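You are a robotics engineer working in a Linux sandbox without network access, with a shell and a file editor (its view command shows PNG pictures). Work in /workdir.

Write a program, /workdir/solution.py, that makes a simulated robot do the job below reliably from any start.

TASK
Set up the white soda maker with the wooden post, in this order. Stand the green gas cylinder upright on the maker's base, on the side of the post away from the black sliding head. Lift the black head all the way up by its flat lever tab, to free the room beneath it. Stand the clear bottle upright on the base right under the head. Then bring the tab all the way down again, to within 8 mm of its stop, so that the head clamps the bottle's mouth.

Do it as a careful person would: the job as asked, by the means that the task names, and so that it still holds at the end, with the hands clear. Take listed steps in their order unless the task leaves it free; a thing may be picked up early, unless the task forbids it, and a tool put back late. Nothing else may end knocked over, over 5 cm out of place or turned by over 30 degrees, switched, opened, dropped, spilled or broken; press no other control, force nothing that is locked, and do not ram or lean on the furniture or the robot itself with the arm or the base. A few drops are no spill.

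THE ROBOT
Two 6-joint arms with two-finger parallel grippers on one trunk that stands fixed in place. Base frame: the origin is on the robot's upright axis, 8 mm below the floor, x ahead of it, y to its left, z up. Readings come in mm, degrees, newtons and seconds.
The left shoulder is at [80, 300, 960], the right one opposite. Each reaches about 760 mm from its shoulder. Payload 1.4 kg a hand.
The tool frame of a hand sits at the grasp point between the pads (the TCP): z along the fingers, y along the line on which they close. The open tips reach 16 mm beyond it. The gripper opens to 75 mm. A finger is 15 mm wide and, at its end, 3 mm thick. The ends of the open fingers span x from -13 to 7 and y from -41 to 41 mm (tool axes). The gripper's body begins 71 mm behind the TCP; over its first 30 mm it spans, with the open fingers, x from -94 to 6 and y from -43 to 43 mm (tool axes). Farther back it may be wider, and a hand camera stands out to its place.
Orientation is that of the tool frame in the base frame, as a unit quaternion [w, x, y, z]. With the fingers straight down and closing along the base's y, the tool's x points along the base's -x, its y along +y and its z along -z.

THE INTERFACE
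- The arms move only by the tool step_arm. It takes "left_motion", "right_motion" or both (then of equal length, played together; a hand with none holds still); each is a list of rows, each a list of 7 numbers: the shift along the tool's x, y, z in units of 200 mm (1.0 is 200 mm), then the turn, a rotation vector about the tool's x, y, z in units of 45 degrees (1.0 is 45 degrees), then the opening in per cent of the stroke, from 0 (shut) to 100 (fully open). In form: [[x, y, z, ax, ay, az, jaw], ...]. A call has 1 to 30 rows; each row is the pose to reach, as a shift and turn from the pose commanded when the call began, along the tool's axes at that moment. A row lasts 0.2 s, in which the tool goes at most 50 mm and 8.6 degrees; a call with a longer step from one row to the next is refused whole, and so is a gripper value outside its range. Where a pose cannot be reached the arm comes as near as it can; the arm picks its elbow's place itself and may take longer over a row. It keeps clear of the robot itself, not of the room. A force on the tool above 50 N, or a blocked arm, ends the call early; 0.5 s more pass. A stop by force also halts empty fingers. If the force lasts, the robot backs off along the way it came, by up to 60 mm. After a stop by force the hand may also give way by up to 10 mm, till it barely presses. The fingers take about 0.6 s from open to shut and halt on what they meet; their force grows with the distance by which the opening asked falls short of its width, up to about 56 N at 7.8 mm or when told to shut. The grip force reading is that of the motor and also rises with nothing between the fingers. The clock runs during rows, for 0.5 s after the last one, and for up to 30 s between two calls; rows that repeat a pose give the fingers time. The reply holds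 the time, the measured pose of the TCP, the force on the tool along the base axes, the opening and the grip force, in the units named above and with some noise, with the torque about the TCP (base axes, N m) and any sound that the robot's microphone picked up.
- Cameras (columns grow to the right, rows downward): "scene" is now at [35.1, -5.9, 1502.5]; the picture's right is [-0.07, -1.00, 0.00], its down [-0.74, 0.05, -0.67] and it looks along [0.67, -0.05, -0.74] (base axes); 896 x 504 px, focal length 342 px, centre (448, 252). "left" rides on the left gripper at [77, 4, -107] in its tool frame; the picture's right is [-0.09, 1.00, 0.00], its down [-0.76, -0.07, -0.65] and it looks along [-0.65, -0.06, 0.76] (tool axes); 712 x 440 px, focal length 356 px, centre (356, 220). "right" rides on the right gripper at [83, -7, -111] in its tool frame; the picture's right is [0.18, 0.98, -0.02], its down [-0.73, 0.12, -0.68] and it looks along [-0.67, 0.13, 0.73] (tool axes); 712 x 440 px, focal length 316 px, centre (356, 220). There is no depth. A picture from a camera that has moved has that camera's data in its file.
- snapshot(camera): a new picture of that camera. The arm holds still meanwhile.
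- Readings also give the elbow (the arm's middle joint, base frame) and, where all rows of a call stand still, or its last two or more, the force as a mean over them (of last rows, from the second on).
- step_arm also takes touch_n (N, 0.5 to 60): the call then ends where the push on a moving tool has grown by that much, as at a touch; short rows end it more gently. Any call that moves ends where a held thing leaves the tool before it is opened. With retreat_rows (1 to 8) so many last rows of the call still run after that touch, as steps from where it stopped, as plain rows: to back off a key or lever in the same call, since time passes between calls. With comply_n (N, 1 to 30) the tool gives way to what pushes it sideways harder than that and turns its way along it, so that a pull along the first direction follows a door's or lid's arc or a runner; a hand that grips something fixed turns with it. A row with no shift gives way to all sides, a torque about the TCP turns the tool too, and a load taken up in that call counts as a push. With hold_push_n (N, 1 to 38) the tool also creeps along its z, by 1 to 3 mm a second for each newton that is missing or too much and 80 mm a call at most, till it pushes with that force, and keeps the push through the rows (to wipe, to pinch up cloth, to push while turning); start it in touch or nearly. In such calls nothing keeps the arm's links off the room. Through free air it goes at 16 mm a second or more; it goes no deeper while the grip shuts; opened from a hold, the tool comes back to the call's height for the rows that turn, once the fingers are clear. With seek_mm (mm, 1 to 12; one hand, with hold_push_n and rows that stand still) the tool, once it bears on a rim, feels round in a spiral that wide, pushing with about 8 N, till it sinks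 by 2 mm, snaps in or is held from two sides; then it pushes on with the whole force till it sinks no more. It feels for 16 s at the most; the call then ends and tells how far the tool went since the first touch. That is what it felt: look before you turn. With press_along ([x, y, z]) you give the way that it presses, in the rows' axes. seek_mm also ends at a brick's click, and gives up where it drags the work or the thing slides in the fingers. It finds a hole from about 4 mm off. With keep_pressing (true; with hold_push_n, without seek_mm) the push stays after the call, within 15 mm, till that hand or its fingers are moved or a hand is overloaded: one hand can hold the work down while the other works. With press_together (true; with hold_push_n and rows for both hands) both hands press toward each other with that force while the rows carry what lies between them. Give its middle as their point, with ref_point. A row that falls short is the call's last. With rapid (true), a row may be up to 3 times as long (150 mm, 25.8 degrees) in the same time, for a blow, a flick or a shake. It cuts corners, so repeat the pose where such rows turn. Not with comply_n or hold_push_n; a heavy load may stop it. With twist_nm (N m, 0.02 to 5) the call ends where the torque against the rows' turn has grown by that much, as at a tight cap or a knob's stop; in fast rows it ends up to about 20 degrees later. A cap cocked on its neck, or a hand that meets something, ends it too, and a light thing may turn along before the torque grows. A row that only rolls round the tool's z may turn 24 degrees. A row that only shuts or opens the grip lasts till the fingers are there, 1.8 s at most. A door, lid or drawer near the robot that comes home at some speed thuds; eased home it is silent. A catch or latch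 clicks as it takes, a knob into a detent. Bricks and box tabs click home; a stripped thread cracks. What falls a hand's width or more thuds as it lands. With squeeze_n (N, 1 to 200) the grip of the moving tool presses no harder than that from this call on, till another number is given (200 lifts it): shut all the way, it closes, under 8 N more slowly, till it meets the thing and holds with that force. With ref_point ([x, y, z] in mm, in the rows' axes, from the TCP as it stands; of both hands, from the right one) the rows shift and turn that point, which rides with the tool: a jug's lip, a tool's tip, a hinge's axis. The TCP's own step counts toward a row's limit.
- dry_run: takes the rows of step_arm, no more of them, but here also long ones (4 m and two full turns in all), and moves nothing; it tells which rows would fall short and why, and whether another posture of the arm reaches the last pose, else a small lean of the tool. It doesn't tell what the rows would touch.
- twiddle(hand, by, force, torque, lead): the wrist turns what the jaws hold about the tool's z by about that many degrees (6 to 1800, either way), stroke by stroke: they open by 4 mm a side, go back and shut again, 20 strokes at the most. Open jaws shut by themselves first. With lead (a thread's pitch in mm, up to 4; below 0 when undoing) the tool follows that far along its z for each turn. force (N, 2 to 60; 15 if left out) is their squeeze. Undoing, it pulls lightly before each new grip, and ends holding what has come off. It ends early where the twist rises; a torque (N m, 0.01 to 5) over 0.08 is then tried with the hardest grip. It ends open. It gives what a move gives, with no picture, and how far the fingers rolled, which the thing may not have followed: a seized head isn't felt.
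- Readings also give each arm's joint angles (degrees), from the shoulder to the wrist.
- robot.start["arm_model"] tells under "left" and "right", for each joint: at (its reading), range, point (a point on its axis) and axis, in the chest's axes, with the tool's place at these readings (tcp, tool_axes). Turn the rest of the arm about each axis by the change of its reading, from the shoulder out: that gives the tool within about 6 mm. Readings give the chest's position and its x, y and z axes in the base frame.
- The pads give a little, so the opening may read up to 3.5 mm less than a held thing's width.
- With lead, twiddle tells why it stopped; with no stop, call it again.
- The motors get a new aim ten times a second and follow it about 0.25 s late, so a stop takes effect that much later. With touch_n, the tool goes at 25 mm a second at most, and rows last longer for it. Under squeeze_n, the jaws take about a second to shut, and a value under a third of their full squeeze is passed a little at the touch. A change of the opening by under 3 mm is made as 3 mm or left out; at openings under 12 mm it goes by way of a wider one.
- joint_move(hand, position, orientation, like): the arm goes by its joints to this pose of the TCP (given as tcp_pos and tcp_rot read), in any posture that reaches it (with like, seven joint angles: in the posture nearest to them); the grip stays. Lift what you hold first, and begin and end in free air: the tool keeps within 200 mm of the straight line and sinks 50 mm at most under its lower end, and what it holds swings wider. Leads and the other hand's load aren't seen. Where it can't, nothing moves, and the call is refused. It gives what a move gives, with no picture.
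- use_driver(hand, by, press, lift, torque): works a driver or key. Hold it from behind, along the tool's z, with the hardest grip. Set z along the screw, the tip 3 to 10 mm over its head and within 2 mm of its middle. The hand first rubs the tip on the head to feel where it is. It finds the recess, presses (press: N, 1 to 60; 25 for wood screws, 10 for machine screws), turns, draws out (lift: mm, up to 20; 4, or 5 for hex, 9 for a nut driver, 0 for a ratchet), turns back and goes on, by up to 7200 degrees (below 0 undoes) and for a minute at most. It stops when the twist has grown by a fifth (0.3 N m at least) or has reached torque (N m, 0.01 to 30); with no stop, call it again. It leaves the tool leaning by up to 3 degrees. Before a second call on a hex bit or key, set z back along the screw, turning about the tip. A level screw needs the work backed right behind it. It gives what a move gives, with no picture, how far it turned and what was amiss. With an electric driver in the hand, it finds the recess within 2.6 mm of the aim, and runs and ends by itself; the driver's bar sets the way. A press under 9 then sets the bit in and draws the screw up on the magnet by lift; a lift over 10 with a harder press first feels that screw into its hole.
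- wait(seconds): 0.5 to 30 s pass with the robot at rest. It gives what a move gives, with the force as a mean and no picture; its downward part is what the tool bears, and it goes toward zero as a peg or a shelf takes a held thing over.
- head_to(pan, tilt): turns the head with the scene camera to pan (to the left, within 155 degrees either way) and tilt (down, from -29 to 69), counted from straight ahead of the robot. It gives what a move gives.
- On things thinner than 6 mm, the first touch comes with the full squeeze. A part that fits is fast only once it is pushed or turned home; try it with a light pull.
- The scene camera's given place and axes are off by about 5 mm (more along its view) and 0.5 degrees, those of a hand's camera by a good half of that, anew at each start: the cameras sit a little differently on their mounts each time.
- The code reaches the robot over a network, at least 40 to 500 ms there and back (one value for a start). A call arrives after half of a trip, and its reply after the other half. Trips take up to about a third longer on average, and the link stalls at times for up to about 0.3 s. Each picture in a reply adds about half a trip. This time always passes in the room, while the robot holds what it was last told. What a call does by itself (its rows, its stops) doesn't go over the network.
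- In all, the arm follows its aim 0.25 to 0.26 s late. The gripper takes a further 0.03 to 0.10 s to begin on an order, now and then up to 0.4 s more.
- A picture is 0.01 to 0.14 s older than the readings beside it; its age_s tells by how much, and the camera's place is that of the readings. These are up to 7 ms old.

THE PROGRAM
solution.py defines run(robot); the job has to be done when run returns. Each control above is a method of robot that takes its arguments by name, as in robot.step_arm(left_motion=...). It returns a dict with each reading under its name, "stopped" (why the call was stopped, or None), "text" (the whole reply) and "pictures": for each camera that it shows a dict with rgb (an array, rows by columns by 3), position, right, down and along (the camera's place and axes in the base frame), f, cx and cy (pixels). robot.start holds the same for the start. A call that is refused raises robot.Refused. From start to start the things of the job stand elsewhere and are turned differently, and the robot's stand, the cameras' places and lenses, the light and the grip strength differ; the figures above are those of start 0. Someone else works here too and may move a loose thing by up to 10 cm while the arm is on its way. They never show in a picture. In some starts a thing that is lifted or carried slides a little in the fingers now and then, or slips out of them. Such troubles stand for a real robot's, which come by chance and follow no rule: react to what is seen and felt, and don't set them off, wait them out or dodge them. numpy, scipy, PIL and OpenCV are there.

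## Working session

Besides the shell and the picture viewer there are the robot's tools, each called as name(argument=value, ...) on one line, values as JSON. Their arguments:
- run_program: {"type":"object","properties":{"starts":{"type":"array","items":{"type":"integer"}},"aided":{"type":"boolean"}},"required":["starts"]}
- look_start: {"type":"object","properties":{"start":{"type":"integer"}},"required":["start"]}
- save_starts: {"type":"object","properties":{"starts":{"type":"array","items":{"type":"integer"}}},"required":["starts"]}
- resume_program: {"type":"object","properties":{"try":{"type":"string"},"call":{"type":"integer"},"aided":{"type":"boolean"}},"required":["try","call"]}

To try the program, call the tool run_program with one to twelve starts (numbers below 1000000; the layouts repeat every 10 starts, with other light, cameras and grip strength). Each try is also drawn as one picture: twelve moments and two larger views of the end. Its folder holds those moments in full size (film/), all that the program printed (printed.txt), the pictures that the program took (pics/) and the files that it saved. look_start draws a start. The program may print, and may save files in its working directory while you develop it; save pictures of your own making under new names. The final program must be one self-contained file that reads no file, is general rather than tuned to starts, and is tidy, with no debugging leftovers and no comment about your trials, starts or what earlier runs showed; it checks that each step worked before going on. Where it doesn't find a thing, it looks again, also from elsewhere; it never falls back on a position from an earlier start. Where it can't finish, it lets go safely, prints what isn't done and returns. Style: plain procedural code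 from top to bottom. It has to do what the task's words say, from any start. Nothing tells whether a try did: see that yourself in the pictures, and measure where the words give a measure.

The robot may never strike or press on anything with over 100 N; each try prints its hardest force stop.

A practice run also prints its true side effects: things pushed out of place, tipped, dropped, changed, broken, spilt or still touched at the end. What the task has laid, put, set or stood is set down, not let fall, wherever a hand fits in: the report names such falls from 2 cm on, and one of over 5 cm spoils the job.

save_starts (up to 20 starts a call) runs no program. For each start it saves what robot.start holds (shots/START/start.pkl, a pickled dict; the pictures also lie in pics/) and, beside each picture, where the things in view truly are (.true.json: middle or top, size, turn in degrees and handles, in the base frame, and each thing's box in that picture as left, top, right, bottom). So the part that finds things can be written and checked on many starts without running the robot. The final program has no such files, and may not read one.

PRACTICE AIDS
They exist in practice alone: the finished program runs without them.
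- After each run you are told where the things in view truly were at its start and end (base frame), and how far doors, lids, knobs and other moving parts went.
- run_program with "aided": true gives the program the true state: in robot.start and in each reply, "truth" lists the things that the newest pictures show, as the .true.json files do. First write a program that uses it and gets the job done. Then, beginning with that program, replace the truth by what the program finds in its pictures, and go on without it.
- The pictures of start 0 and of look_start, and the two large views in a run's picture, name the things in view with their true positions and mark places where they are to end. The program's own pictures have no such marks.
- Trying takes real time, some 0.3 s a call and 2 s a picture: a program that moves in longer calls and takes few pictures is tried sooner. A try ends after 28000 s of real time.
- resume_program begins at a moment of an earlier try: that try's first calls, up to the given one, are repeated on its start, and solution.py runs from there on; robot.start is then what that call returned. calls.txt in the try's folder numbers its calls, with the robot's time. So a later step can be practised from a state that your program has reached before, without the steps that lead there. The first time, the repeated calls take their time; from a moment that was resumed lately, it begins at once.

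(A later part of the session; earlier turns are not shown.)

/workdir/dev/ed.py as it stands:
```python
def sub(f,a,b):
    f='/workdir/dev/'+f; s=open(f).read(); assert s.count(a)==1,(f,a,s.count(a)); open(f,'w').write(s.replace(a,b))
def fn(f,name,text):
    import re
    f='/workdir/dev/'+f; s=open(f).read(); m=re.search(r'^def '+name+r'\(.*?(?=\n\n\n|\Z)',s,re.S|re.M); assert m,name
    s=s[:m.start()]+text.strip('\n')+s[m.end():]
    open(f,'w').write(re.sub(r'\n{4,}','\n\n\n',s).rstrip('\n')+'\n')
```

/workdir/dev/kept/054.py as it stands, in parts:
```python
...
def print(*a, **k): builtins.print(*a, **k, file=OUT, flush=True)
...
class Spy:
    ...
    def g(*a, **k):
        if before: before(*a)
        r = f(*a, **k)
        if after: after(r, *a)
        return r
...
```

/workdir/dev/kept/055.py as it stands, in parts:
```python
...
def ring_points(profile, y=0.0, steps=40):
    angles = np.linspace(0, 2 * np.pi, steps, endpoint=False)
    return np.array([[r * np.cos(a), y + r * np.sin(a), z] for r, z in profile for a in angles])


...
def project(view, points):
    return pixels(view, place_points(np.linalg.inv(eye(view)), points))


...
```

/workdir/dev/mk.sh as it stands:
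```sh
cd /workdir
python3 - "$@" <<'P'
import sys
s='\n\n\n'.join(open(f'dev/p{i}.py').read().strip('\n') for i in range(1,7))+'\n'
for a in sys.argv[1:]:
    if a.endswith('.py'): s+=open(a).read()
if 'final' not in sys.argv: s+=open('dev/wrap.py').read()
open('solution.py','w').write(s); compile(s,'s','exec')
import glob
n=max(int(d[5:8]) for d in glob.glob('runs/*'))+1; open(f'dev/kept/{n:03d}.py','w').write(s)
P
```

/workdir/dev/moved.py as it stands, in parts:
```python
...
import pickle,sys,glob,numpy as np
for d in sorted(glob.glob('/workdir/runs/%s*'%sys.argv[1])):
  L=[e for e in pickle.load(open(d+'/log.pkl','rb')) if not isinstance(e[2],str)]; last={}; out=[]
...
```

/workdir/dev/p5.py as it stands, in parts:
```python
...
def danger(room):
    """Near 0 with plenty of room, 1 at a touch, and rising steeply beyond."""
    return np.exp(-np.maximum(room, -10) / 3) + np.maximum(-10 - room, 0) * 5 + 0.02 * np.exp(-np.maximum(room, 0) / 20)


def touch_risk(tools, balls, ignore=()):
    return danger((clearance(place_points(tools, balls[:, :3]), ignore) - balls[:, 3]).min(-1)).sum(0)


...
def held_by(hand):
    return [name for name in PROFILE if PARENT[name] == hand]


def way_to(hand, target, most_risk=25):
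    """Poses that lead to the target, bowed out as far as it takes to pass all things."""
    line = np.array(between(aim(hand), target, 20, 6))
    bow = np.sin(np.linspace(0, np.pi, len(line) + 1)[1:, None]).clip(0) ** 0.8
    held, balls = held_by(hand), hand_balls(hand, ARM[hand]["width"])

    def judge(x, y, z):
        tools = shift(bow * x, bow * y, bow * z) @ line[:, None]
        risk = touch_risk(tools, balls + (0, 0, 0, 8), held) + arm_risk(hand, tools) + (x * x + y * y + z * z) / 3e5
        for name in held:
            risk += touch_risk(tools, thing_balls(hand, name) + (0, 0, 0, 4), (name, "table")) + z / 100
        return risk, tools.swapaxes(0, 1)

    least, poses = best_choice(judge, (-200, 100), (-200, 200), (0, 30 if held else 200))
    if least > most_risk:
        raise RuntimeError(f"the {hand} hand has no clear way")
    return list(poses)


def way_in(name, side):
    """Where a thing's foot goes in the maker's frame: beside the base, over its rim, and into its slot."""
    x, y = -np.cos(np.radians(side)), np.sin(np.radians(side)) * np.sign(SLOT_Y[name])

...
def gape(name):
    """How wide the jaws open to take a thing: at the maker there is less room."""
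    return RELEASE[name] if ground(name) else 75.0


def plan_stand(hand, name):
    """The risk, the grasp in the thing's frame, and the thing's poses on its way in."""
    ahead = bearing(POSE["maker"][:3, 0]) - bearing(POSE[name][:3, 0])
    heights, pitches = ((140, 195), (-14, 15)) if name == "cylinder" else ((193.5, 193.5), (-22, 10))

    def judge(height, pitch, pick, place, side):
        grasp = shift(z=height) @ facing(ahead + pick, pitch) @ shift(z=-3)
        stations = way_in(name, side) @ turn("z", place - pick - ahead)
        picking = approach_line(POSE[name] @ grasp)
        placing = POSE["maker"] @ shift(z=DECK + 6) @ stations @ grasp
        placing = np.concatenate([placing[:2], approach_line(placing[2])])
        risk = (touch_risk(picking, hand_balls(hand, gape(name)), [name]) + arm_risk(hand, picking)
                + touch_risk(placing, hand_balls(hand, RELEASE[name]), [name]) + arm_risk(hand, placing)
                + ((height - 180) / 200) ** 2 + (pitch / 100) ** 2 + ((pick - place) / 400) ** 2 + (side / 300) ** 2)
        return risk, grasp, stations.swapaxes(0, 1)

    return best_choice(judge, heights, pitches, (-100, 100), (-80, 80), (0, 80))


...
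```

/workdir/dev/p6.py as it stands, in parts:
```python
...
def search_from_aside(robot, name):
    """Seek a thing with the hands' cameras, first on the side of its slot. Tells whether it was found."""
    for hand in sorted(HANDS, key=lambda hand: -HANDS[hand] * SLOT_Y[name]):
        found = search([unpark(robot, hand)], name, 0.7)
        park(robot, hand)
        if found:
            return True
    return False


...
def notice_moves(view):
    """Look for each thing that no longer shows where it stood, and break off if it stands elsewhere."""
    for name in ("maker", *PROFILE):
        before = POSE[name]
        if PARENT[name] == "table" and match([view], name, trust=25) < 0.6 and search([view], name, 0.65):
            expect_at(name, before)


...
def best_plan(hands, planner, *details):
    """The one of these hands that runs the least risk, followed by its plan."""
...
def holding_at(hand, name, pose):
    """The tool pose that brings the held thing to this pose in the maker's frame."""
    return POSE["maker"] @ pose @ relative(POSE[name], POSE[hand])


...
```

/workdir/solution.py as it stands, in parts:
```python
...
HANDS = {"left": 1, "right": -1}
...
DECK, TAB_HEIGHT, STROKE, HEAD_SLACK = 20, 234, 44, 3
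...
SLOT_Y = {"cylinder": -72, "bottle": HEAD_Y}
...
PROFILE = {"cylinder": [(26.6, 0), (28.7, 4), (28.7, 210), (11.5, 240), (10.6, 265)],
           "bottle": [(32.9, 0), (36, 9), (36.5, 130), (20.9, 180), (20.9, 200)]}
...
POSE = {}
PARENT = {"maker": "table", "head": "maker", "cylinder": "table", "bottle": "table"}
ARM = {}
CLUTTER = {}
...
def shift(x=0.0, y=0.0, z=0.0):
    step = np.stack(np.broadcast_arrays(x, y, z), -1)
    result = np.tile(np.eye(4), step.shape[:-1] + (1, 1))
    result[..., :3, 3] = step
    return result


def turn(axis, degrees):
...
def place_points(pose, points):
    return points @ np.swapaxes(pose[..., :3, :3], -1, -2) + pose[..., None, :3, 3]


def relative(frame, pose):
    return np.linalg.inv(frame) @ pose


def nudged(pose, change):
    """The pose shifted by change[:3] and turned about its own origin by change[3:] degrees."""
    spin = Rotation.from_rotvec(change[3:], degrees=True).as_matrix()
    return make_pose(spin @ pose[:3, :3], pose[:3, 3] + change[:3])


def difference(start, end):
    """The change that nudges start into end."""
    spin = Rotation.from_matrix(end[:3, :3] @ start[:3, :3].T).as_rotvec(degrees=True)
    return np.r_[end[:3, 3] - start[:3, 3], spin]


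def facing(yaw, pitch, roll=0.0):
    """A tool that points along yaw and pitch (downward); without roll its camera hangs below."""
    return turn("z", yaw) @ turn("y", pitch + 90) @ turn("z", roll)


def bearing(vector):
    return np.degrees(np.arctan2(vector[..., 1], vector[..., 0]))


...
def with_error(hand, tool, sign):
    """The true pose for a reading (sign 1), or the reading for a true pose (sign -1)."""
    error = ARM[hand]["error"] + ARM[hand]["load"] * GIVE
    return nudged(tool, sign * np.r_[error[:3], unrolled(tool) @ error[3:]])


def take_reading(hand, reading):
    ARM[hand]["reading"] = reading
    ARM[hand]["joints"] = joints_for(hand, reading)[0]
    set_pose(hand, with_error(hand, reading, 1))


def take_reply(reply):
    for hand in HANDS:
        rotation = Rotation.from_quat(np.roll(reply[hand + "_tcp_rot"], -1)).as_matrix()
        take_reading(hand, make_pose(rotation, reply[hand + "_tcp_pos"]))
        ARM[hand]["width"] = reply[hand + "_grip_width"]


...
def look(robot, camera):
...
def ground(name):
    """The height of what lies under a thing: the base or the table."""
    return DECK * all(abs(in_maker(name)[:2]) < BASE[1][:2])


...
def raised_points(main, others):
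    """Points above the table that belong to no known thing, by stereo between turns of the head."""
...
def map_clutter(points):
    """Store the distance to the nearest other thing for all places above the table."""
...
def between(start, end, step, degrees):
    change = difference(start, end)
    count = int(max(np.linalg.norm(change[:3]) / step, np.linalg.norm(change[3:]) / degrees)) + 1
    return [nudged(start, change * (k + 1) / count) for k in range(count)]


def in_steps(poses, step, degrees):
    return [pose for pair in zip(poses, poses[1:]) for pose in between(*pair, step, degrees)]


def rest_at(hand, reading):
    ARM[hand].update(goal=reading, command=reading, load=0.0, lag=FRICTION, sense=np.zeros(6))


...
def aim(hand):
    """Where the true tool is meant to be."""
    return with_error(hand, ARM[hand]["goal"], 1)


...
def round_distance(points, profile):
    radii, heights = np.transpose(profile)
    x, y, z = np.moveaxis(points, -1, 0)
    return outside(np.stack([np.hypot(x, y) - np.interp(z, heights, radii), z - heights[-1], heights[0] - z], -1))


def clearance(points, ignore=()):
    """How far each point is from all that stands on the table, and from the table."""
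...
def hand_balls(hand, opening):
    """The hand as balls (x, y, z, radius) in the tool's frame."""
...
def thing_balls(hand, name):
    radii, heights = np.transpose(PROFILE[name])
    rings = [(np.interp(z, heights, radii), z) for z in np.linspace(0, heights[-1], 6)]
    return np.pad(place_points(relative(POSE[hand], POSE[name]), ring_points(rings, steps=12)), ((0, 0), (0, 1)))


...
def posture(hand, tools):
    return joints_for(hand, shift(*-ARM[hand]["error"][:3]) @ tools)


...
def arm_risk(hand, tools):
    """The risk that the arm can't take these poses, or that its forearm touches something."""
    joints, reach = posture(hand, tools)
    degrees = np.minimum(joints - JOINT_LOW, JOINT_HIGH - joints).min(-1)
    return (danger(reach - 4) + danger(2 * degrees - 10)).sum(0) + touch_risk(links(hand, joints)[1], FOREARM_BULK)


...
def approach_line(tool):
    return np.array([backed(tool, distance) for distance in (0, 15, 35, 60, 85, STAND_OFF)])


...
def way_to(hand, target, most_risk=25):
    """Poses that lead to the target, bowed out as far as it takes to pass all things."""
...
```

```bash
cd /workdir; bash dev/mk.sh final; cat > dev/t14.py <<'E'
import sys,pickle,copy,glob,time
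exec(open('solution.py').read())
np.set_printoptions(suppress=True,precision=1,linewidth=200)
d='runs/'+sys.argv[1]; n=int(sys.argv[2])
L=pickle.load(open(d+'/log.pkl','rb')); S=pickle.load(open(d+'/states.pkl','rb'))
class R:
    def __init__(s,r): s.r=r
    def snapshot(s,camera): return s.r
first=min(S); p,a,par,T=copy.deepcopy(S[first]); POSE.update(p); ARM.update(a); PARENT.update(par)
idx=[i for i in range(first) if L[i][0]=='head_to']; take_reply(L[idx[0]][2])
views=[look(R(L[i+1][2]),'scene') for i in sorted(idx,key=lambda i:abs(L[i][1]['pan']+5))]
map_clutter(raised_points(views[0],views[1:]))
p,a,par,T=copy.deepcopy(S[n]); POSE.update(p); ARM.update(a); PARENT.update(par)
hand=PARENT['cylinder']
for k,t in T.items():
    if 'soda' not in k and 'gas' not in k: print(k,t.get('centre'),t.get('size'))
n2=min(k for k in S if k>n); target=shift(z=-20)@S[n2][0][hand]
way=np.array(way_to(hand,target))
held=['cylinder']
print('hand',(clearance(place_points(way,hand_balls(hand,57)[:,:3]),held)-hand_balls(hand,57)[:,3]).min(1))
print('thing',clearance(place_points(way,thing_balls(hand,'cylinder')[:,:3]),('cylinder','table')).min(1))
print('arm',arm_risk(hand,way[None]))
img=np.full((800,800,3),255,np.uint8); P=lambda q:(int(400-(q[1]+100)*1.6),int(800-(q[0]-350)*1.6))
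for i,j in zip(*np.nonzero(CLUTTER['distance'][:,:,1]==0)):
    q=CLUTTER['corner'][:2]+np.array([i,j])*8; cv2.circle(img,P(q),5,(170,170,255),-1)
for k,t in T.items():
    if 'soda' not in k and 'gas' not in k: cv2.circle(img,P(t['centre']),int(t['size'][0]*.8),(0,0,200),2)
cv2.polylines(img,[np.array([P(q) for q in place_points(POSE['maker'],np.array([(-70,-115,0),(70,-115,0),(70,115,0),(-70,115,0)]))])],True,(0,0,0),2)
for w in way: cv2.circle(img,P((w@relative(POSE[hand],POSE['cylinder']))[:3,3]),46,(0,150,0),1)
cv2.imwrite('/tmp/r.png',img)
E
python3 dev/t14.py 054_start333 58
```

```text
mayonnaise jar [562.0, -164.0, 947.0] [84.0, 84.0, 126.0]
lid [562.0, -164.0, 1005.0] [72.0, 71.0, 17.0]
hand [37.1 43.7 42.2 42.6 46.3 49.9 51.8 47.7 42.4 38.9 36.8 25.5 18.6]
thing [27.6  7.5  4.2 12.7 18.8 22.2 22.  17.5 11.8  5.5  0.9  7.8 16. ]
arm [0. 0. 0. 0. 0. 0. 0. 0. 0. 0. 0. 0. 0.]
```

View /tmp/r.png

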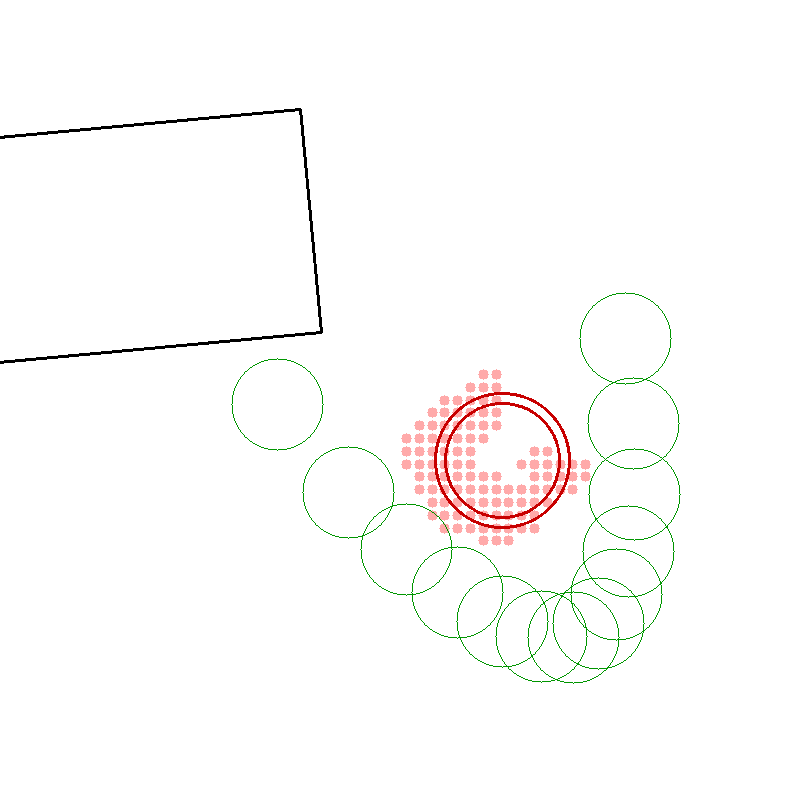

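```bash
cd /workdir; cat >> dev/t14.py <<'E'
v=views[0]; img=cv2.resize(v['image'].clip(0,255).astype(np.uint8)[...,::-1],None,fx=2,fy=2)
for w in way:
    c=(w@relative(POSE[hand],POSE['cylinder']))[:3,3]
    q=project(v,ring_points([(28.7,0)])+(c[0],c[1],POSE['maker'][2,3]))*2
    cv2.polylines(img,[q.round().astype(np.int32)],True,(0,0,255),1)
cv2.imwrite('/tmp/r.png',img[250:850,500:1300])
E
python3 dev/t14.py 054_start333 58 >/dev/null
```

```text
(no output)
```

View /tmp/r.png

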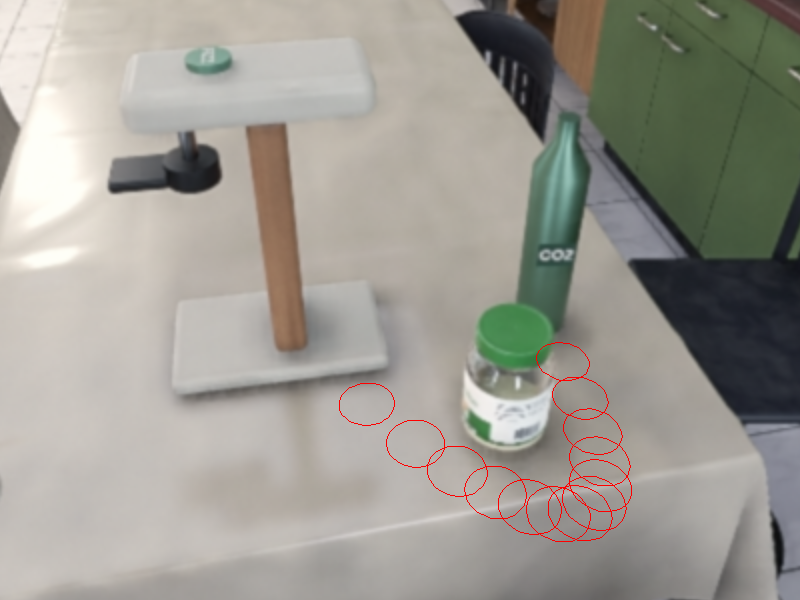

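```bash
cd /workdir; cp solution.py /tmp/old.py; cd dev; python3 - <<'E'
from ed import *
sub('p6.py','name, 0.7)\n        park','name, 0.65)\n        park')
sub('p5.py','''    heights, pitches = ((140, 195), (-14, 15)) if name == "cylinder" else ((193.5, 193.5), (-22, 10))
''','''    heights, pitches = ((140, 195), (-14, 15)) if name == "cylinder" else ((193.5, 193.5), (-22, 10))
    girth = np.pad(ring_points([(PROFILE[name][1][0], DECK + 30)], steps=10), ((0, 0), (0, 1)))
''')
sub('p5.py','''        risk = (touch_risk(picking, hand_balls(hand, gape(name)), [name]) + arm_risk(hand, picking)
''','''        carrying = np.linspace(POSE[name], POSE["maker"] @ way_in(name, side)[0], 7)[1:]
        risk = (touch_risk(picking, hand_balls(hand, gape(name)), [name]) + arm_risk(hand, picking)
                + np.minimum(touch_risk(carrying, girth + (0, 0, 0, 4), (name, "table")), 3) * (not ground(name))
''')
fn('p5.py','way_to','''def way_to(hand, target, most_risk=25):
    """Poses that lead to the target, bowed out as far as it takes to pass all things.

    What is carried keeps away from the table's near edge.
    """
    line = np.array(between(aim(hand), target, 20, 6))
    bow = np.sin(np.linspace(0, np.pi, len(line) + 1)[1:, None]).clip(0) ** 0.8
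    held, balls = held_by(hand), hand_balls(hand, ARM[hand]["width"])

    def judge(x, y, z):
        tools = shift(bow * x, bow * y, bow * z) @ line[:, None]
        risk = touch_risk(tools, balls + (0, 0, 0, 8), held) + arm_risk(hand, tools) + (x * x + y * y + z * z) / 3e5
        for name in held:
            risk += touch_risk(tools, thing_balls(hand, name) + (0, 0, 0, 4), (name, "table")) + z / 100
            risk += danger(tools[..., 0, 3].min(0) - line[:, 0, 3].min() + 35)
        return risk, tools.swapaxes(0, 1)

    least, poses = best_choice(judge, (-200, 100), (-200, 200), (0, 30 if held else 200))
    if least > most_risk:
        raise RuntimeError(f"the {hand} hand has no clear way")
    return list(poses)
''')
E
cd ..; bash dev/mk.sh final; cat > dev/t15.py <<'E'
import sys,pickle,copy,glob,time
exec(open(sys.argv[1]).read())
np.set_printoptions(suppress=True,precision=0,linewidth=200)
class R:
    def __init__(s,r): s.r=r
    def snapshot(s,camera): return s.r
_bc=best_choice; LAST=[]
def best_choice(f,*b):
    r=_bc(lambda *c:(*f(*c),np.transpose(c)),*b); LAST.append((r[0],r[-1])); return r[:-1]
tiles=[]
for d in sorted(glob.glob('runs/%s*'%sys.argv[2])):
    L=pickle.load(open(d+'/log.pkl','rb')); S=pickle.load(open(d+'/states.pkl','rb'))
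    if not S: continue
    first=min(S); p,a,par,T=copy.deepcopy(S[first]); POSE.update(p); ARM.update(a); PARENT.update(par)
    idx=[i for i in range(first) if L[i][0]=='head_to']; take_reply(L[idx[0]][2])
    views=[look(R(L[i+1][2]),'scene') for i in sorted(idx,key=lambda i:abs(L[i][1]['pan']+5))]
    map_clutter(raised_points(views[0],views[1:]))
    p,a,par,T=copy.deepcopy(S[sorted(S)[1]]); POSE.update(p); ARM.update(a); PARENT.update(par)
    v=views[0]; img=np.ascontiguousarray(v['image'].clip(0,255).astype(np.uint8)[...,::-1]); out=d[-3:]
    for name in PROFILE:
        LAST.clear(); hand,grasp,st=best_plan(HANDS,plan_stand,name); r,c=LAST[list(HANDS).index(hand)]
        rest_at(hand,with_error(hand,POSE[name]@grasp,-1)); take_reading(hand,ARM[hand]['goal']); PARENT[name]=hand; ARM[hand]['width']=57 if name=='cylinder' else 40
        rest_at(hand,shift(z=10)@ARM[hand]['goal']); take_reading(hand,ARM[hand]['goal'])
        way=way_to(hand,holding_at(hand,name,shift(z=12)@st[0]),1e9)
        out+=' | %s %s %.2f %s way %.2f %s'%(name[0],hand[0],r,c,*LAST[-1])
        for w in way:
            c=(w@relative(POSE[hand],POSE[name]))[:3,3]
            q=project(v,ring_points([(PROFILE[name][1][0],0)])+(c[0],c[1],POSE['maker'][2,3]))
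            cv2.polylines(img,[q.round().astype(np.int32)],True,(0,0,255),1)
        PARENT[name]='maker'; POSE[name]=POSE['maker']@shift(0,SLOT_Y[name],DECK); POSE['head']=POSE['maker']@shift(z=44)
    u=int(project(v,POSE['maker'][None,:3,3])[0,0]); tiles.append(img[200:420,u-170:u+170]); print(' '.join(out.split()),flush=True)
while len(tiles)%3: tiles.append(tiles[0]*0)
cv2.imwrite(sys.argv[3],np.vstack([np.hstack(tiles[i:i+3]) for i in range(0,len(tiles),3)]))
E
export OMP_NUM_THREADS=1 OPENBLAS_NUM_THREADS=1; python3 dev/t15.py /tmp/old.py 051 /tmp/o.png > /tmp/a & python3 dev/t15.py solution.py 051 /tmp/r.png > /tmp/b; wait; cat /tmp/a; echo; cat /tmp/b
```

```text
310 | c r 0.95 [183. -3. 17. 12. 12.] way 0.02 [-19. -6. 0.] | b r 0.09 [194. -10. 3. -9. 8.] way 0.04 [-55. 9. 0.]
311 | c r 0.88 [171. -5. 13. 12. 16.] way 0.02 [-18. -8. 0.] | b r 0.12 [194. -12. -4. -8. 10.] way 0.04 [-39. -2. 0.]
312 | c r 0.18 [178. -0. 16. 50. 2.] way 0.04 [-37. -5. 0.] | b l 0.08 [194. -7. 13. -6. 9.] way 0.07 [-52. 15. 0.]
313 | c r 0.93 [184. 0. 33. 12. 1.] way 3.37 [-200. -96. 6.] | b l 0.08 [194. -7. -24. -7. 10.] way 0.04 [-28. 5. 0.]
314 | c r 0.13 [178. 0. 23. 54. 3.] way 0.06 [-58. -17. 0.] | b r 0.07 [194. -7. 1. -7. 10.] way 0.04 [-35. 19. 0.]
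315 | c r 0.09 [178. -0. 28. 58. 3.] way 0.07 [-70. -35. 0.] | b r 0.10 [194. -10. 33. -8. 7.] way 0.06 [-54. 17. 0.]
316 | c r 0.13 [180. 0. 16. 54. 2.] way 0.07 [-64. -2. 0.] | b r 0.08 [194. -7. 8. -6. 10.] way 0.02 [-29. 6. 0.]
317 | c r 0.30 [177. -0. 27. 47. 24.] way 0.09 [ 10. -47. 0.] | b r 0.10 [194. -7. -1. -7. 13.] way 0.03 [-30. 13. 0.]
318 | c r 0.11 [178. -3. 38. 57. 2.] way 0.04 [-45. -16. 0.] | b l 0.09 [194. -6. 11. -6. 11.] way 0.02 [-20. -3. 0.]
319 | c r 0.30 [164. -7. 30. 46. 2.] way 0.08 [-41. 7. 0.] | b l 0.07 [194. -8. -8. -7. 9.] way 0.05 [-47. 25. 0.]

310 | c r 0.97 [183. -3. 17. 12. 12.] way 0.03 [ -7. -10. 0.] | b r 0.12 [194. -10. 1. -8. 9.] way 0.06 [-23. 40. 0.]
311 | c r 0.89 [171. -5. 13. 12. 16.] way 0.03 [ -5. -12. 0.] | b r 0.14 [194. -12. -2. -8. 15.] way 0.04 [-19. 12. 0.]
312 | c r 0.19 [176. 0. 16. 50. 5.] way 0.05 [-19. -13. 0.] | b l 0.10 [194. -7. 14. -6. 12.] way 0.08 [-29. 15. 0.]
313 | c r 1.53 [195. -1. 48. 12. 0.] way 21.12 [ -82. -200. 4.] | b l 0.09 [194. -7. -25. -7. 17.] way 0.04 [-18. 11. 0.]
314 | c r 0.16 [175. -0. 22. 54. 4.] way 0.07 [-36. -36. 0.] | b r 0.09 [194. -8. 1. -7. 21.] way 0.04 [-10. 30. 0.]
315 | c r 0.12 [177. 0. 30. 59. 30.] way 0.05 [-15. -36. 0.] | b r 0.12 [194. -10. 35. -8. 16.] way 0.06 [-37. 20. 0.]
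316 | c r 0.15 [180. 0. 16. 54. 2.] way 0.08 [-46. -16. 0.] | b r 0.09 [194. -7. 11. -6. 12.] way 0.03 [-13. 10. 0.]
317 | c r 0.34 [174. 0. 29. 47. 43.] way 0.05 [ 3. -30. 0.] | b r 0.12 [194. -7. -1. -7. 16.] way 0.03 [-11. 13. 0.]
318 | c r 0.13 [179. -3. 38. 56. 16.] way 0.04 [-21. -26. 0.] | b l 0.11 [194. -7. 11. -6. 8.] way 0.03 [-11. -4. 0.]
319 | c r 0.32 [164. -7. 30. 46. 2.] way 0.09 [-19. 3. 0.] | b l 0.09 [194. -8. -6. -7. 21.] way 0.04 [-21. 32. 0.]
```

View /tmp/r.png

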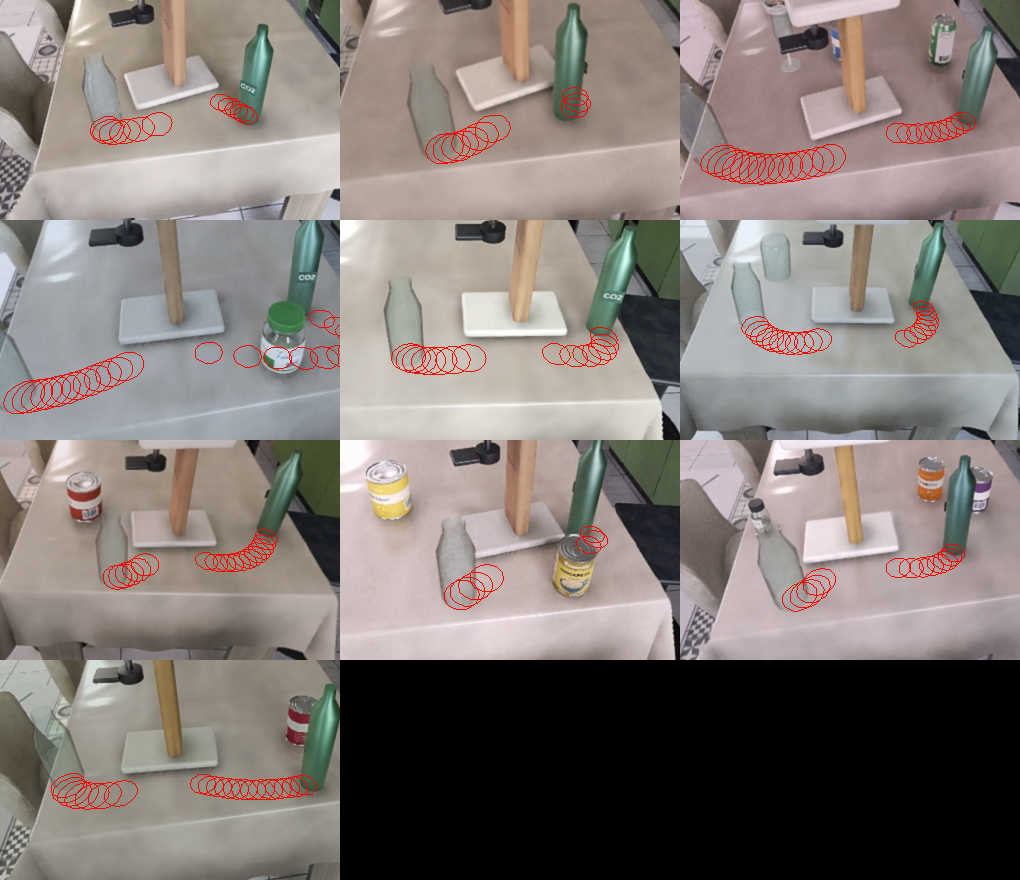

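```bash
cd /workdir/dev; python3 - <<'E'
from ed import *
sub('p5.py','''        carrying = np.linspace(POSE[name], POSE["maker"] @ way_in(name, side)[0], 7)[1:]
''','')
sub('p5.py','''                + np.minimum(touch_risk(carrying, girth + (0, 0, 0, 4), (name, "table")), 3) * (not ground(name))
''','''                + touch_risk(POSE["maker"] @ shift(z=2 * DECK) @ stations[:1], thing_balls(name), (name, "table"))
''')
sub('p5.py','''    girth = np.pad(ring_points([(PROFILE[name][1][0], DECK + 30)], steps=10), ((0, 0), (0, 1)))
''','')
fn('p5.py','thing_balls','''def thing_balls(name):
    """A round thing as small balls on its skin and larger ones in its core."""
    radii, heights = np.transpose(PROFILE[name])
    rings = [(np.interp(z, heights, radii), z) for z in np.linspace(0, heights[-1], 6)]
    skin = np.pad(ring_points(rings, steps=12), ((0, 0), (0, 1)), constant_values=4)
    return np.vstack([skin, [(0, 0, z, radius / 2) for radius, z in rings]])
''')
fn('p5.py','way_to','''def way_to(hand, target, most_risk=25):
    """Poses that lead to the target, bowed out as far as it takes to pass all things.

    What is carried stays low and away from the table's near edge, where there is room for that.
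    """
    line = np.array(between(aim(hand), target, 10, 3))
    bow = np.sin(np.linspace(0, np.pi, len(line) + 1)[1:, None]).clip(0) ** 0.8
    held, balls = held_by(hand), hand_balls(hand, ARM[hand]["width"]) + (0, 0, 0, 8)

    def judge(x, y, z):
        tools = shift(bow * x, bow * y, bow * z) @ line[:, None]
        risk = (touch_risk(tools, balls, held) + arm_risk(hand, tools)) / 2 + (x * x + y * y + z * z) / 3e5
        for name in held:
            carried = tools @ relative(POSE[hand], POSE[name])
            nearer = carried[[0, -1], :, 0, 3].min(0) - carried[:, :, 0, 3].min(0)
            risk += touch_risk(carried, thing_balls(name), (name, "table")) / 2 + z / 50 + (nearer / 100) ** 2
        return risk, tools.swapaxes(0, 1)

    least, poses = best_choice(judge, (-200, 100), (-200, 200), (0, 200))
    if least > most_risk:
        raise RuntimeError(f"the {hand} hand has no clear way")
    return list(poses[::-2][::-1])
''')
E
cd ..; bash dev/mk.sh final; export OMP_NUM_THREADS=1 OPENBLAS_NUM_THREADS=1; time (python3 dev/t15.py solution.py 038 /tmp/o.png > /tmp/a & python3 dev/t15.py solution.py 051 /tmp/r.png > /tmp/b; wait); cat /tmp/a; echo; cat /tmp/b
```

```text
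300 | c r 0.99 [194. -4. 8. 12. 12.] way 0.01 [-18. -6. 0.] | b r 0.10 [194. -11. 4. -9. 7.] way 0.08 [-19. 57. 0.]
301 | c r 0.87 [163. -3. 9. 12. 17.] way 0.02 [-22. -12. 0.] | b r 0.11 [194. -12. -3. -9. 11.] way 0.03 [-22. -8. 0.]
302 | c r 0.18 [180. -0. 17. 51. 6.] way 0.04 [-14. -17. 0.] | b l 0.09 [194. -7. 13. -6. 9.] way 0.10 [-25. 50. 0.]
303 | c r 1.15 [195. 0. 27. 12. 0.] way 2.92 [-13. 43. 105.] | b l 0.08 [194. -7. -24. -7. 10.] way 0.04 [-23. 7. 0.]
304 | c r 0.14 [179. -0. 24. 54. 3.] way 0.06 [-28. -46. 0.] | b r 0.08 [194. -7. 3. -6. 12.] way 0.04 [-11. 33. 0.]
305 | c r 0.10 [178. -0. 29. 59. 7.] way 0.07 [-45. -48. 0.] | b r 0.10 [194. -9. 34. -8. 9.] way 0.05 [-31. 23. 0.]
306 | c r 0.14 [187. -1. 18. 54. 1.] way 0.08 [-38. -26. 0.] | b r 0.08 [194. -6. 9. -6. 9.] way 0.02 [-17. 8. 0.]
307 | c r 0.22 [177. -3. 20. 49. 2.] way 0.06 [-28. -57. 0.] | b r 0.08 [194. -7. 1. -7. 9.] way 0.02 [-22. -2. 0.]
308 | c r 0.12 [178. -3. 38. 57. 2.] way 0.04 [-22. -30. 0.] | b l 0.09 [194. -7. 9. -6. 8.] way 0.02 [-21. -3. 0.]

310 | c r 0.96 [183. -3. 17. 12. 12.] way 0.02 [-21. -6. 0.] | b r 0.10 [194. -10. 2. -9. 10.] way 0.07 [-18. 36. 0.]
311 | c r 0.88 [171. -5. 13. 12. 16.] way 0.02 [-21. -11. 0.] | b r 0.13 [194. -12. -4. -8. 10.] way 0.04 [-24. -6. 0.]
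312 | c r 0.18 [178. -0. 16. 50. 2.] way 0.04 [-15. -18. 0.] | b l 0.09 [194. -7. 13. -6. 9.] way 0.10 [-25. 49. 0.]
313 | c r 0.93 [184. 0. 33. 12. 1.] way 3.15 [ -5. 27. 126.] | b l 0.08 [194. -7. -24. -7. 10.] way 0.04 [-21. 7. 0.]
314 | c r 0.14 [178. 0. 23. 54. 3.] way 0.06 [-28. -47. 0.] | b r 0.08 [194. -7. 1. -7. 10.] way 0.04 [-12. 37. 0.]
315 | c r 0.10 [178. -0. 28. 58. 3.] way 0.08 [-44. -54. 0.] | b r 0.10 [194. -10. 33. -8. 7.] way 0.06 [-32. 28. 0.]
316 | c r 0.14 [178. -0. 16. 54. 2.] way 0.07 [-37. -26. 0.] | b r 0.08 [194. -6. 13. -6. 10.] way 0.02 [-17. 8. 0.]
317 | c r 0.32 [179. -0. 28. 47. 33.] way 0.05 [ 16. -36. 0.] | b r 0.11 [194. -7. -2. -7. 13.] way 0.02 [-24. 11. 0.]
318 | c r 0.12 [178. -3. 38. 57. 2.] way 0.04 [-22. -31. 0.] | b l 0.10 [194. -7. 9. -6. 8.] way 0.02 [-21. -3. 0.]
319 | c r 0.31 [164. -7. 30. 46. 2.] way 0.09 [-14. -3. 0.] | b l 0.08 [194. -8. -8. -7. 9.] way 0.05 [-22. 39. 0.]
real	2m2.152s
user	3m44.129s
sys	0m6.717s
```

```bash
cd /workdir; python3 - <<'E'
s=open('dev/t15.py').read()
s=s[:s.index("    v=views[0]")]+'''
    hand='right'; name='cylinder'; ahead = bearing(POSE["maker"][:3, 0]) - bearing(POSE[name][:3, 0])
    for height,pitch in ((180,0),(195,0),(195,8)):
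      for place in (12,25,40,50,55,60,65):
        pick=np.array([max(place,35.)]); side=np.array([80.])
        grasp = shift(z=height) @ facing(ahead + pick, pitch) @ shift(z=-3)
        stations = way_in(name, side) @ turn("z", place - pick - ahead)
        placing = POSE["maker"] @ shift(z=DECK + 6) @ stations @ grasp
        placing = np.concatenate([placing[:2], approach_line(placing[2])]); B=hand_balls(hand,70)
        pts=place_points(placing,B[:,:3])
        room=(clearance(pts,[name])-B[:,3]).min(-1)[:,0]
        C=dict(CLUTTER); CLUTTER.clear(); r2=(clearance(pts,[name])-B[:,3]).min(); CLUTTER.update(C)
        true=(round_distance(pts-(562,-164,POSE['maker'][2,3]),[(42,0),(42,100),(36,110),(36,128)])-B[:,3]).min(-1)[:,0]
        print(height,pitch,place,room,'maker %.0f'%r2,'true jar',true,'reach %.0f arm %.2f'%(posture(hand,placing)[1].min(),arm_risk(hand,placing)[0]))
'''
open('dev/t16.py','w').write(s)
E
python3 dev/t16.py solution.py 051_start313
```

```text
180 0 12 [-22. -12.   2.   5.   9.  10.  12.  14.] maker 2 true jar [-25.   4.  60.  53.  46.  43.  46.  54.] reach 37 arm 0.05
180 0 25 [-22. -17.   2.   2.  -4.  -9.  -9. -10.] maker 2 true jar [-23.  -9.  41.  29.  16.   4.   1.   8.] reach 38 arm 0.07
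180 0 40 [-11. -17.   2.  -5. -15. -22. -20. -19.] maker 3 true jar [  1.  -1.  32.  17.  -3. -28. -35. -35.] reach 27 arm 0.10
180 0 50 [ -2.  -9.   3.  -4. -14. -22. -16. -12.] maker 7 true jar [ 20.  15.  35.  21.   3. -17. -28. -21.] reach 12 arm 0.21
180 0 55 [  3.  -4.   5.  -3. -11. -18. -12.  -6.] maker 10 true jar [ 31.  24.  40.  27.  11.  -4. -10.  -4.] reach 3 arm 12.37
180 0 60 [  8.   1.   7.   1.  -6. -11.  -7.   2.] maker 10 true jar [41. 33. 46. 34. 22. 10.  7. 14.] reach -8 arm 138.49
180 0 65 [12.  6. 10.  5.  0. -3.  0.  8.] maker 10 true jar [51. 43. 53. 43. 33. 25. 25. 32.] reach -19 arm 432.03
195 0 12 [-20. -10.   2.   5.   9.  11.  13.  16.] maker 2 true jar [-20.   4.  60.  53.  46.  43.  46.  54.] reach 32 arm 0.04
195 0 25 [-21. -15.   2.   2.  -3.  -8.  -9.  -9.] maker 2 true jar [-20.  -8.  41.  29.  16.   4.   1.   8.] reach 33 arm 0.05
195 0 40 [-10. -14.   1.  -4. -13. -21. -19. -18.] maker 1 true jar [  1.  -0.  32.  17.  -3. -20. -20. -20.] reach 21 arm 0.07
195 0 50 [ -1.  -8.   4.  -3. -12. -19. -16.  -8.] maker 6 true jar [ 21.  15.  35.  21.   3. -16. -20. -19.] reach 7 arm 0.69
195 0 55 [  4.  -3.   5.  -2. -10. -15. -11.  -2.] maker 10 true jar [ 31.  24.  40.  27.  11.  -4. -10.  -4.] reach -3 arm 58.92
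195 0 60 [ 8.  2.  7.  1. -5. -9. -6.  4.] maker 8 true jar [41. 34. 46. 34. 22. 10.  8. 14.] reach -13 arm 228.61
195 0 65 [13.  6.  8.  6.  1. -2.  1.  9.] maker 8 true jar [51. 43. 53. 43. 33. 25. 25. 32.] reach -24 arm 553.58
195 8 12 [-14.  -8.  -3.   5.   9.  14.  16.  18.] maker -3 true jar [-2.  5. 57. 51. 47. 46. 52. 62.] reach 10 arm 0.21
195 8 25 [-12. -12.  -4.   2.  -3.  -5.  -6.  -6.] maker -4 true jar [-2. -2. 35. 25. 15.  8.  9. 19.] reach 11 arm 0.16
195 8 40 [ -4. -11. -11.  -5. -11. -15. -12. -12.] maker -11 true jar [ 6.  1. 24. 12. -1. -2. -2. -2.] reach 0 arm 53.31
195 8 50 [  4.  -4.  -4.  -3.  -9. -12.  -7.  -3.] maker -4 true jar [24. 15. 28. 16.  3. -2. -2. -0.] reach -14 arm 236.61
195 8 55 [  9.  -0.  -0.  -2.  -7. -10.  -4.   3.] maker -0 true jar [34. 24. 33. 22. 10.  2.  2.  9.] reach -24 arm 501.74
195 8 60 [13.  4. -1.  1. -2. -4.  1.  9.] maker -1 true jar [45. 34. 40. 30. 20. 14. 15. 24.] reach -34 arm 854.89
195 8 65 [17.  9. -3.  6.  3.  2.  7. 16.] maker -3 true jar [55. 45. 48. 40. 32. 28. 31. 40.] reach -46 arm 1414.54
```

```bash
cd /workdir/dev; python3 - <<'E'
from ed import *
sub('p5.py','z / 50 + (nearer / 100) ** 2','z / 12 + (nearer / 150) ** 2')
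E
cd ..; bash dev/mk.sh final; export OMP_NUM_THREADS=1 OPENBLAS_NUM_THREADS=1
python3 - <<'E'
s=open('dev/t15.py').read()
s=s.replace("        for w in way:\n","        cs=np.array([(w@relative(POSE[hand],POSE[name]))[:2,3] for w in in_steps([POSE[hand]]+way,4,9)]); out+=' xmin %.0f jar %.0f'%(cs[:,0].min(),np.linalg.norm(cs-(562,-164),axis=1).min()-42-28.7)\n        for w in way:\n").replace("for name in PROFILE:","for name in ['cylinder']:")
open('dev/t17.py','w').write(s)
E
for e in 0.8 0.65 0.5; do sed "s/clip(0) \*\* 0.8/clip(0) ** $e/" solution.py > /tmp/s.py; echo $e; python3 dev/t17.py /tmp/s.py 051_start313 /tmp/o.png & python3 dev/t17.py /tmp/s.py 038_start303 /tmp/o.png; wait; done
```

```text
0.8
313 | c r 0.93 [192. -1. 35. 12. 0.] way 9.51 [-10. 35. 100.] xmin 589 jar 24
303 | c r 1.16 [195. 3. 32. 12. 0.] way 8.18 [-11. 38. 82.] xmin 590 jar 28
0.65
313 | c r 0.93 [192. -1. 35. 12. 0.] way 2.50 [-200. -102. 0.] xmin 440 jar 17
303 | c r 1.16 [195. 3. 32. 12. 0.] way 8.04 [-14. 45. 81.] xmin 590 jar 29
0.5
313 | c r 0.93 [192. -1. 35. 12. 0.] way 1.78 [-200. -98. 0.] xmin 438 jar 26
303 | c r 1.16 [195. 3. 32. 12. 0.] way 1.88 [-200. -96. 0.] xmin 440 jar 30
```

```bash
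cd /workdir/dev; python3 - <<'E'
from ed import *
fn('p5.py','way_to','''def way_to(hand, target, most_risk=25):
    """Poses that lead to the target, bowed out as far as it takes to pass all things.

    What is carried stays low and away from the table's near edge, where there is room for that.
    """
    start = aim(hand)
    angles = np.linspace(0, np.pi, len(between(start, target, 10, 3)) + 1)[1:]
    line = np.array([nudged(start, difference(start, target) * share) for share in np.sin(angles / 2) ** 2])
    bow = np.sin(angles)[:, None]
    held, balls = held_by(hand), hand_balls(hand, ARM[hand]["width"]) + (0, 0, 0, 8)

    def judge(x, y, z):
        tools = shift(bow * x, bow * y, bow * z) @ line[:, None]
        risk = (touch_risk(tools, balls, held) + arm_risk(hand, tools)) / 2 + (x * x + y * y + z * z) / 3e5
        for name in held:
            carried = tools @ relative(POSE[hand], POSE[name])
            nearer = carried[[0, -1], :, 0, 3].min(0) - carried[:, :, 0, 3].min(0)
            risk += touch_risk(carried, thing_balls(name), (name, "table")) / 2 + z / 15 + (nearer / 90) ** 2
        return risk, tools.swapaxes(0, 1)

    ways = [best_choice(judge, (-230, 100), (-200, 200), (0, top)) for top in ((10, 200) if held else (200,))]
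    least, poses = min(ways, key=lambda way: way[0])
    if least > most_risk:
        raise RuntimeError(f"the {hand} hand has no clear way")
    return list(poses[::-2][::-1])
''')
E
cd ..; bash dev/mk.sh final; export OMP_NUM_THREADS=1 OPENBLAS_NUM_THREADS=1
python3 dev/t17.py solution.py 051_start313 /tmp/o.png & python3 dev/t17.py solution.py 038_start303 /tmp/o.png; wait; python3 dev/t17.py solution.py 052_start323 /tmp/o.png & python3 dev/t17.py solution.py 054_start333 /tmp/o.png; wait;  python3 dev/t15.py solution.py 051 /tmp/r.png
```

```text
303 | c r 1.16 [195. 3. 32. 12. 0.] way 3.35 [-191. -97. 0.] xmin 448 jar 29
313 | c r 0.93 [192. -1. 35. 12. 0.] way 3.22 [-187. -95. 0.] xmin 450 jar 25
333 | c r 1.28 [195. 0. 31. 11. 0.] way 3.15 [-187. -98. 0.] xmin 454 jar 28
323 | c r 1.13 [195. 0. 30. 12. 1.] way 3.20 [-186. -91. 0.] xmin 453 jar 29
310 | c r 0.96 [183. -3. 17. 12. 12.] way 0.02 [-19. -8. 0.] | b r 0.10 [194. -10. 2. -8. 11.] way 0.07 [-16. 30. 0.]
311 | c r 0.88 [165. -4. 19. 12. 12.] way 0.02 [-24. -3. 0.] | b r 0.13 [194. -12. -4. -8. 11.] way 0.04 [-15. -20. 0.]
312 | c r 0.18 [176. 0. 18. 51. 10.] way 0.05 [-10. -18. 0.] | b l 0.09 [194. -7. 13. -7. 8.] way 0.10 [-21. 19. 0.]
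313 | c r 0.92 [193. -0. 37. 12. 0.] way 3.21 [-187. -95. 0.] | b l 0.08 [194. -8. -24. -7. 8.] way 0.04 [-19. -9. 0.]
314 | c r 0.14 [180. 0. 21. 54. 4.] way 0.06 [-22. -40. 0.] | b r 0.08 [194. -7. 3. -7. 13.] way 0.04 [-10. 32. 0.]
315 | c r 0.10 [178. -1. 28. 59. 2.] way 0.08 [-32. -58. 0.] | b r 0.10 [194. -10. 33. -8. 8.] way 0.08 [-25. 17. 0.]
316 | c r 0.14 [177. 0. 19. 54. 0.] way 0.08 [-28. -30. 0.] | b r 0.08 [194. -7. 9. -6. 9.] way 0.02 [-15. 4. 0.]
317 | c r 0.32 [181. -1. 27. 47. 31.] way 0.06 [ 21. -37. 0.] | b r 0.11 [194. -7. -2. -8. 14.] way 0.03 [-17. 13. 0.]
318 | c r 0.12 [177. -3. 38. 56. 4.] way 0.05 [-16. -30. 0.] | b l 0.10 [194. -5. 11. -5. 7.] way 0.02 [-18. -1. 0.]
319 | c r 0.31 [163. -7. 29. 47. 2.] way 0.10 [-13. 4. 0.] | b l 0.08 [194. -8. -8. -7. 9.] way 0.05 [-18. 41. 0.]
```

View /tmp/r.png

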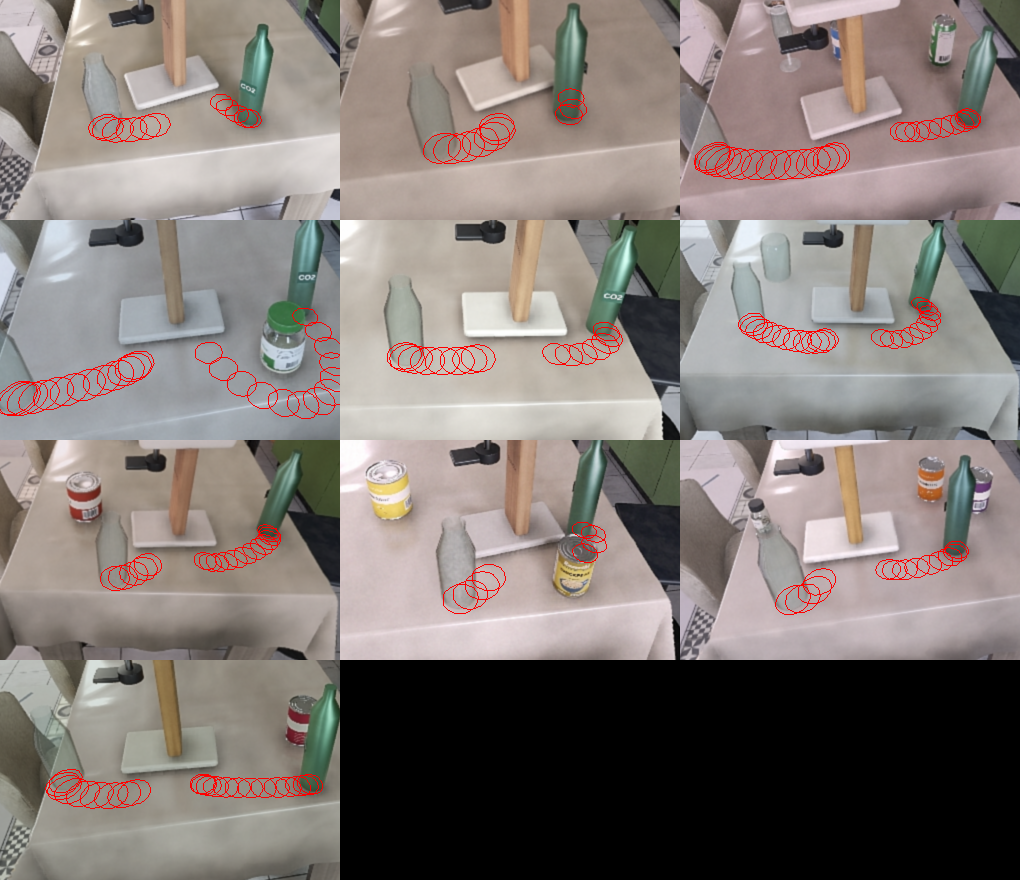

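```bash
cd /workdir; bash dev/mk.sh final; wc -l solution.py; awk 'length>120{print FILENAME": "FNR": "length}' solution.py; python3 - <<'E'
import ast,re,collections,builtins
s=open('solution.py').read(); t=ast.parse(s)
loads=collections.Counter(n.id for n in ast.walk(t) if isinstance(n,ast.Name) and isinstance(n.ctx,ast.Load))
top=[]
for n in t.body:
    if isinstance(n,ast.FunctionDef): top.append(n.name)
    elif isinstance(n,ast.Assign):
        top+= [x.id for tg in n.targets for x in ast.walk(tg) if isinstance(x,ast.Name)]
    elif isinstance(n,(ast.Import,ast.ImportFrom)): top+=[a.asname or a.name for a in n.names]
print('unused top',[x for x in top if not loads[x]], 'dups',[x for x,c in collections.Counter(top).items() if c>1])
for f in t.body:
    if isinstance(f,ast.FunctionDef):
        st={n.id for n in ast.walk(f) if isinstance(n,ast.Name) and isinstance(n.ctx,ast.Store)}|{a.arg for a in ast.walk(f) if isinstance(a,ast.arg)}|{g.name for g in ast.walk(f) if isinstance(g,ast.FunctionDef) and g is not f}
        ld={n.id for n in ast.walk(f) if isinstance(n,ast.Name) and isinstance(n.ctx,ast.Load)}
        if st-ld-{'_'}: print(f.name,'unused',st-ld-{'_'})
        und=ld-st-set(top)-set(dir(builtins))-{'trouble'}
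        if und: print(f.name,'undefined',und)
        if st&set(top): print(f.name,'shadows',st&set(top))
print(re.findall(r'\n{4,}|[^\n]\n\n?def ',s))
E
md5sum solution.py; cp solution.py dev/final_a.py
```

```text
1378 solution.py
unused top ['run'] dups []
['s\n\ndef ', 's\n\ndef ', 's\n\ndef ', 's\n\ndef ', 's\n\ndef ', 's\n\ndef ', 'g\n\ndef ', 'b\n\ndef ']
0e319b046364386a9d6f0153eb41cbd1  solution.py
```

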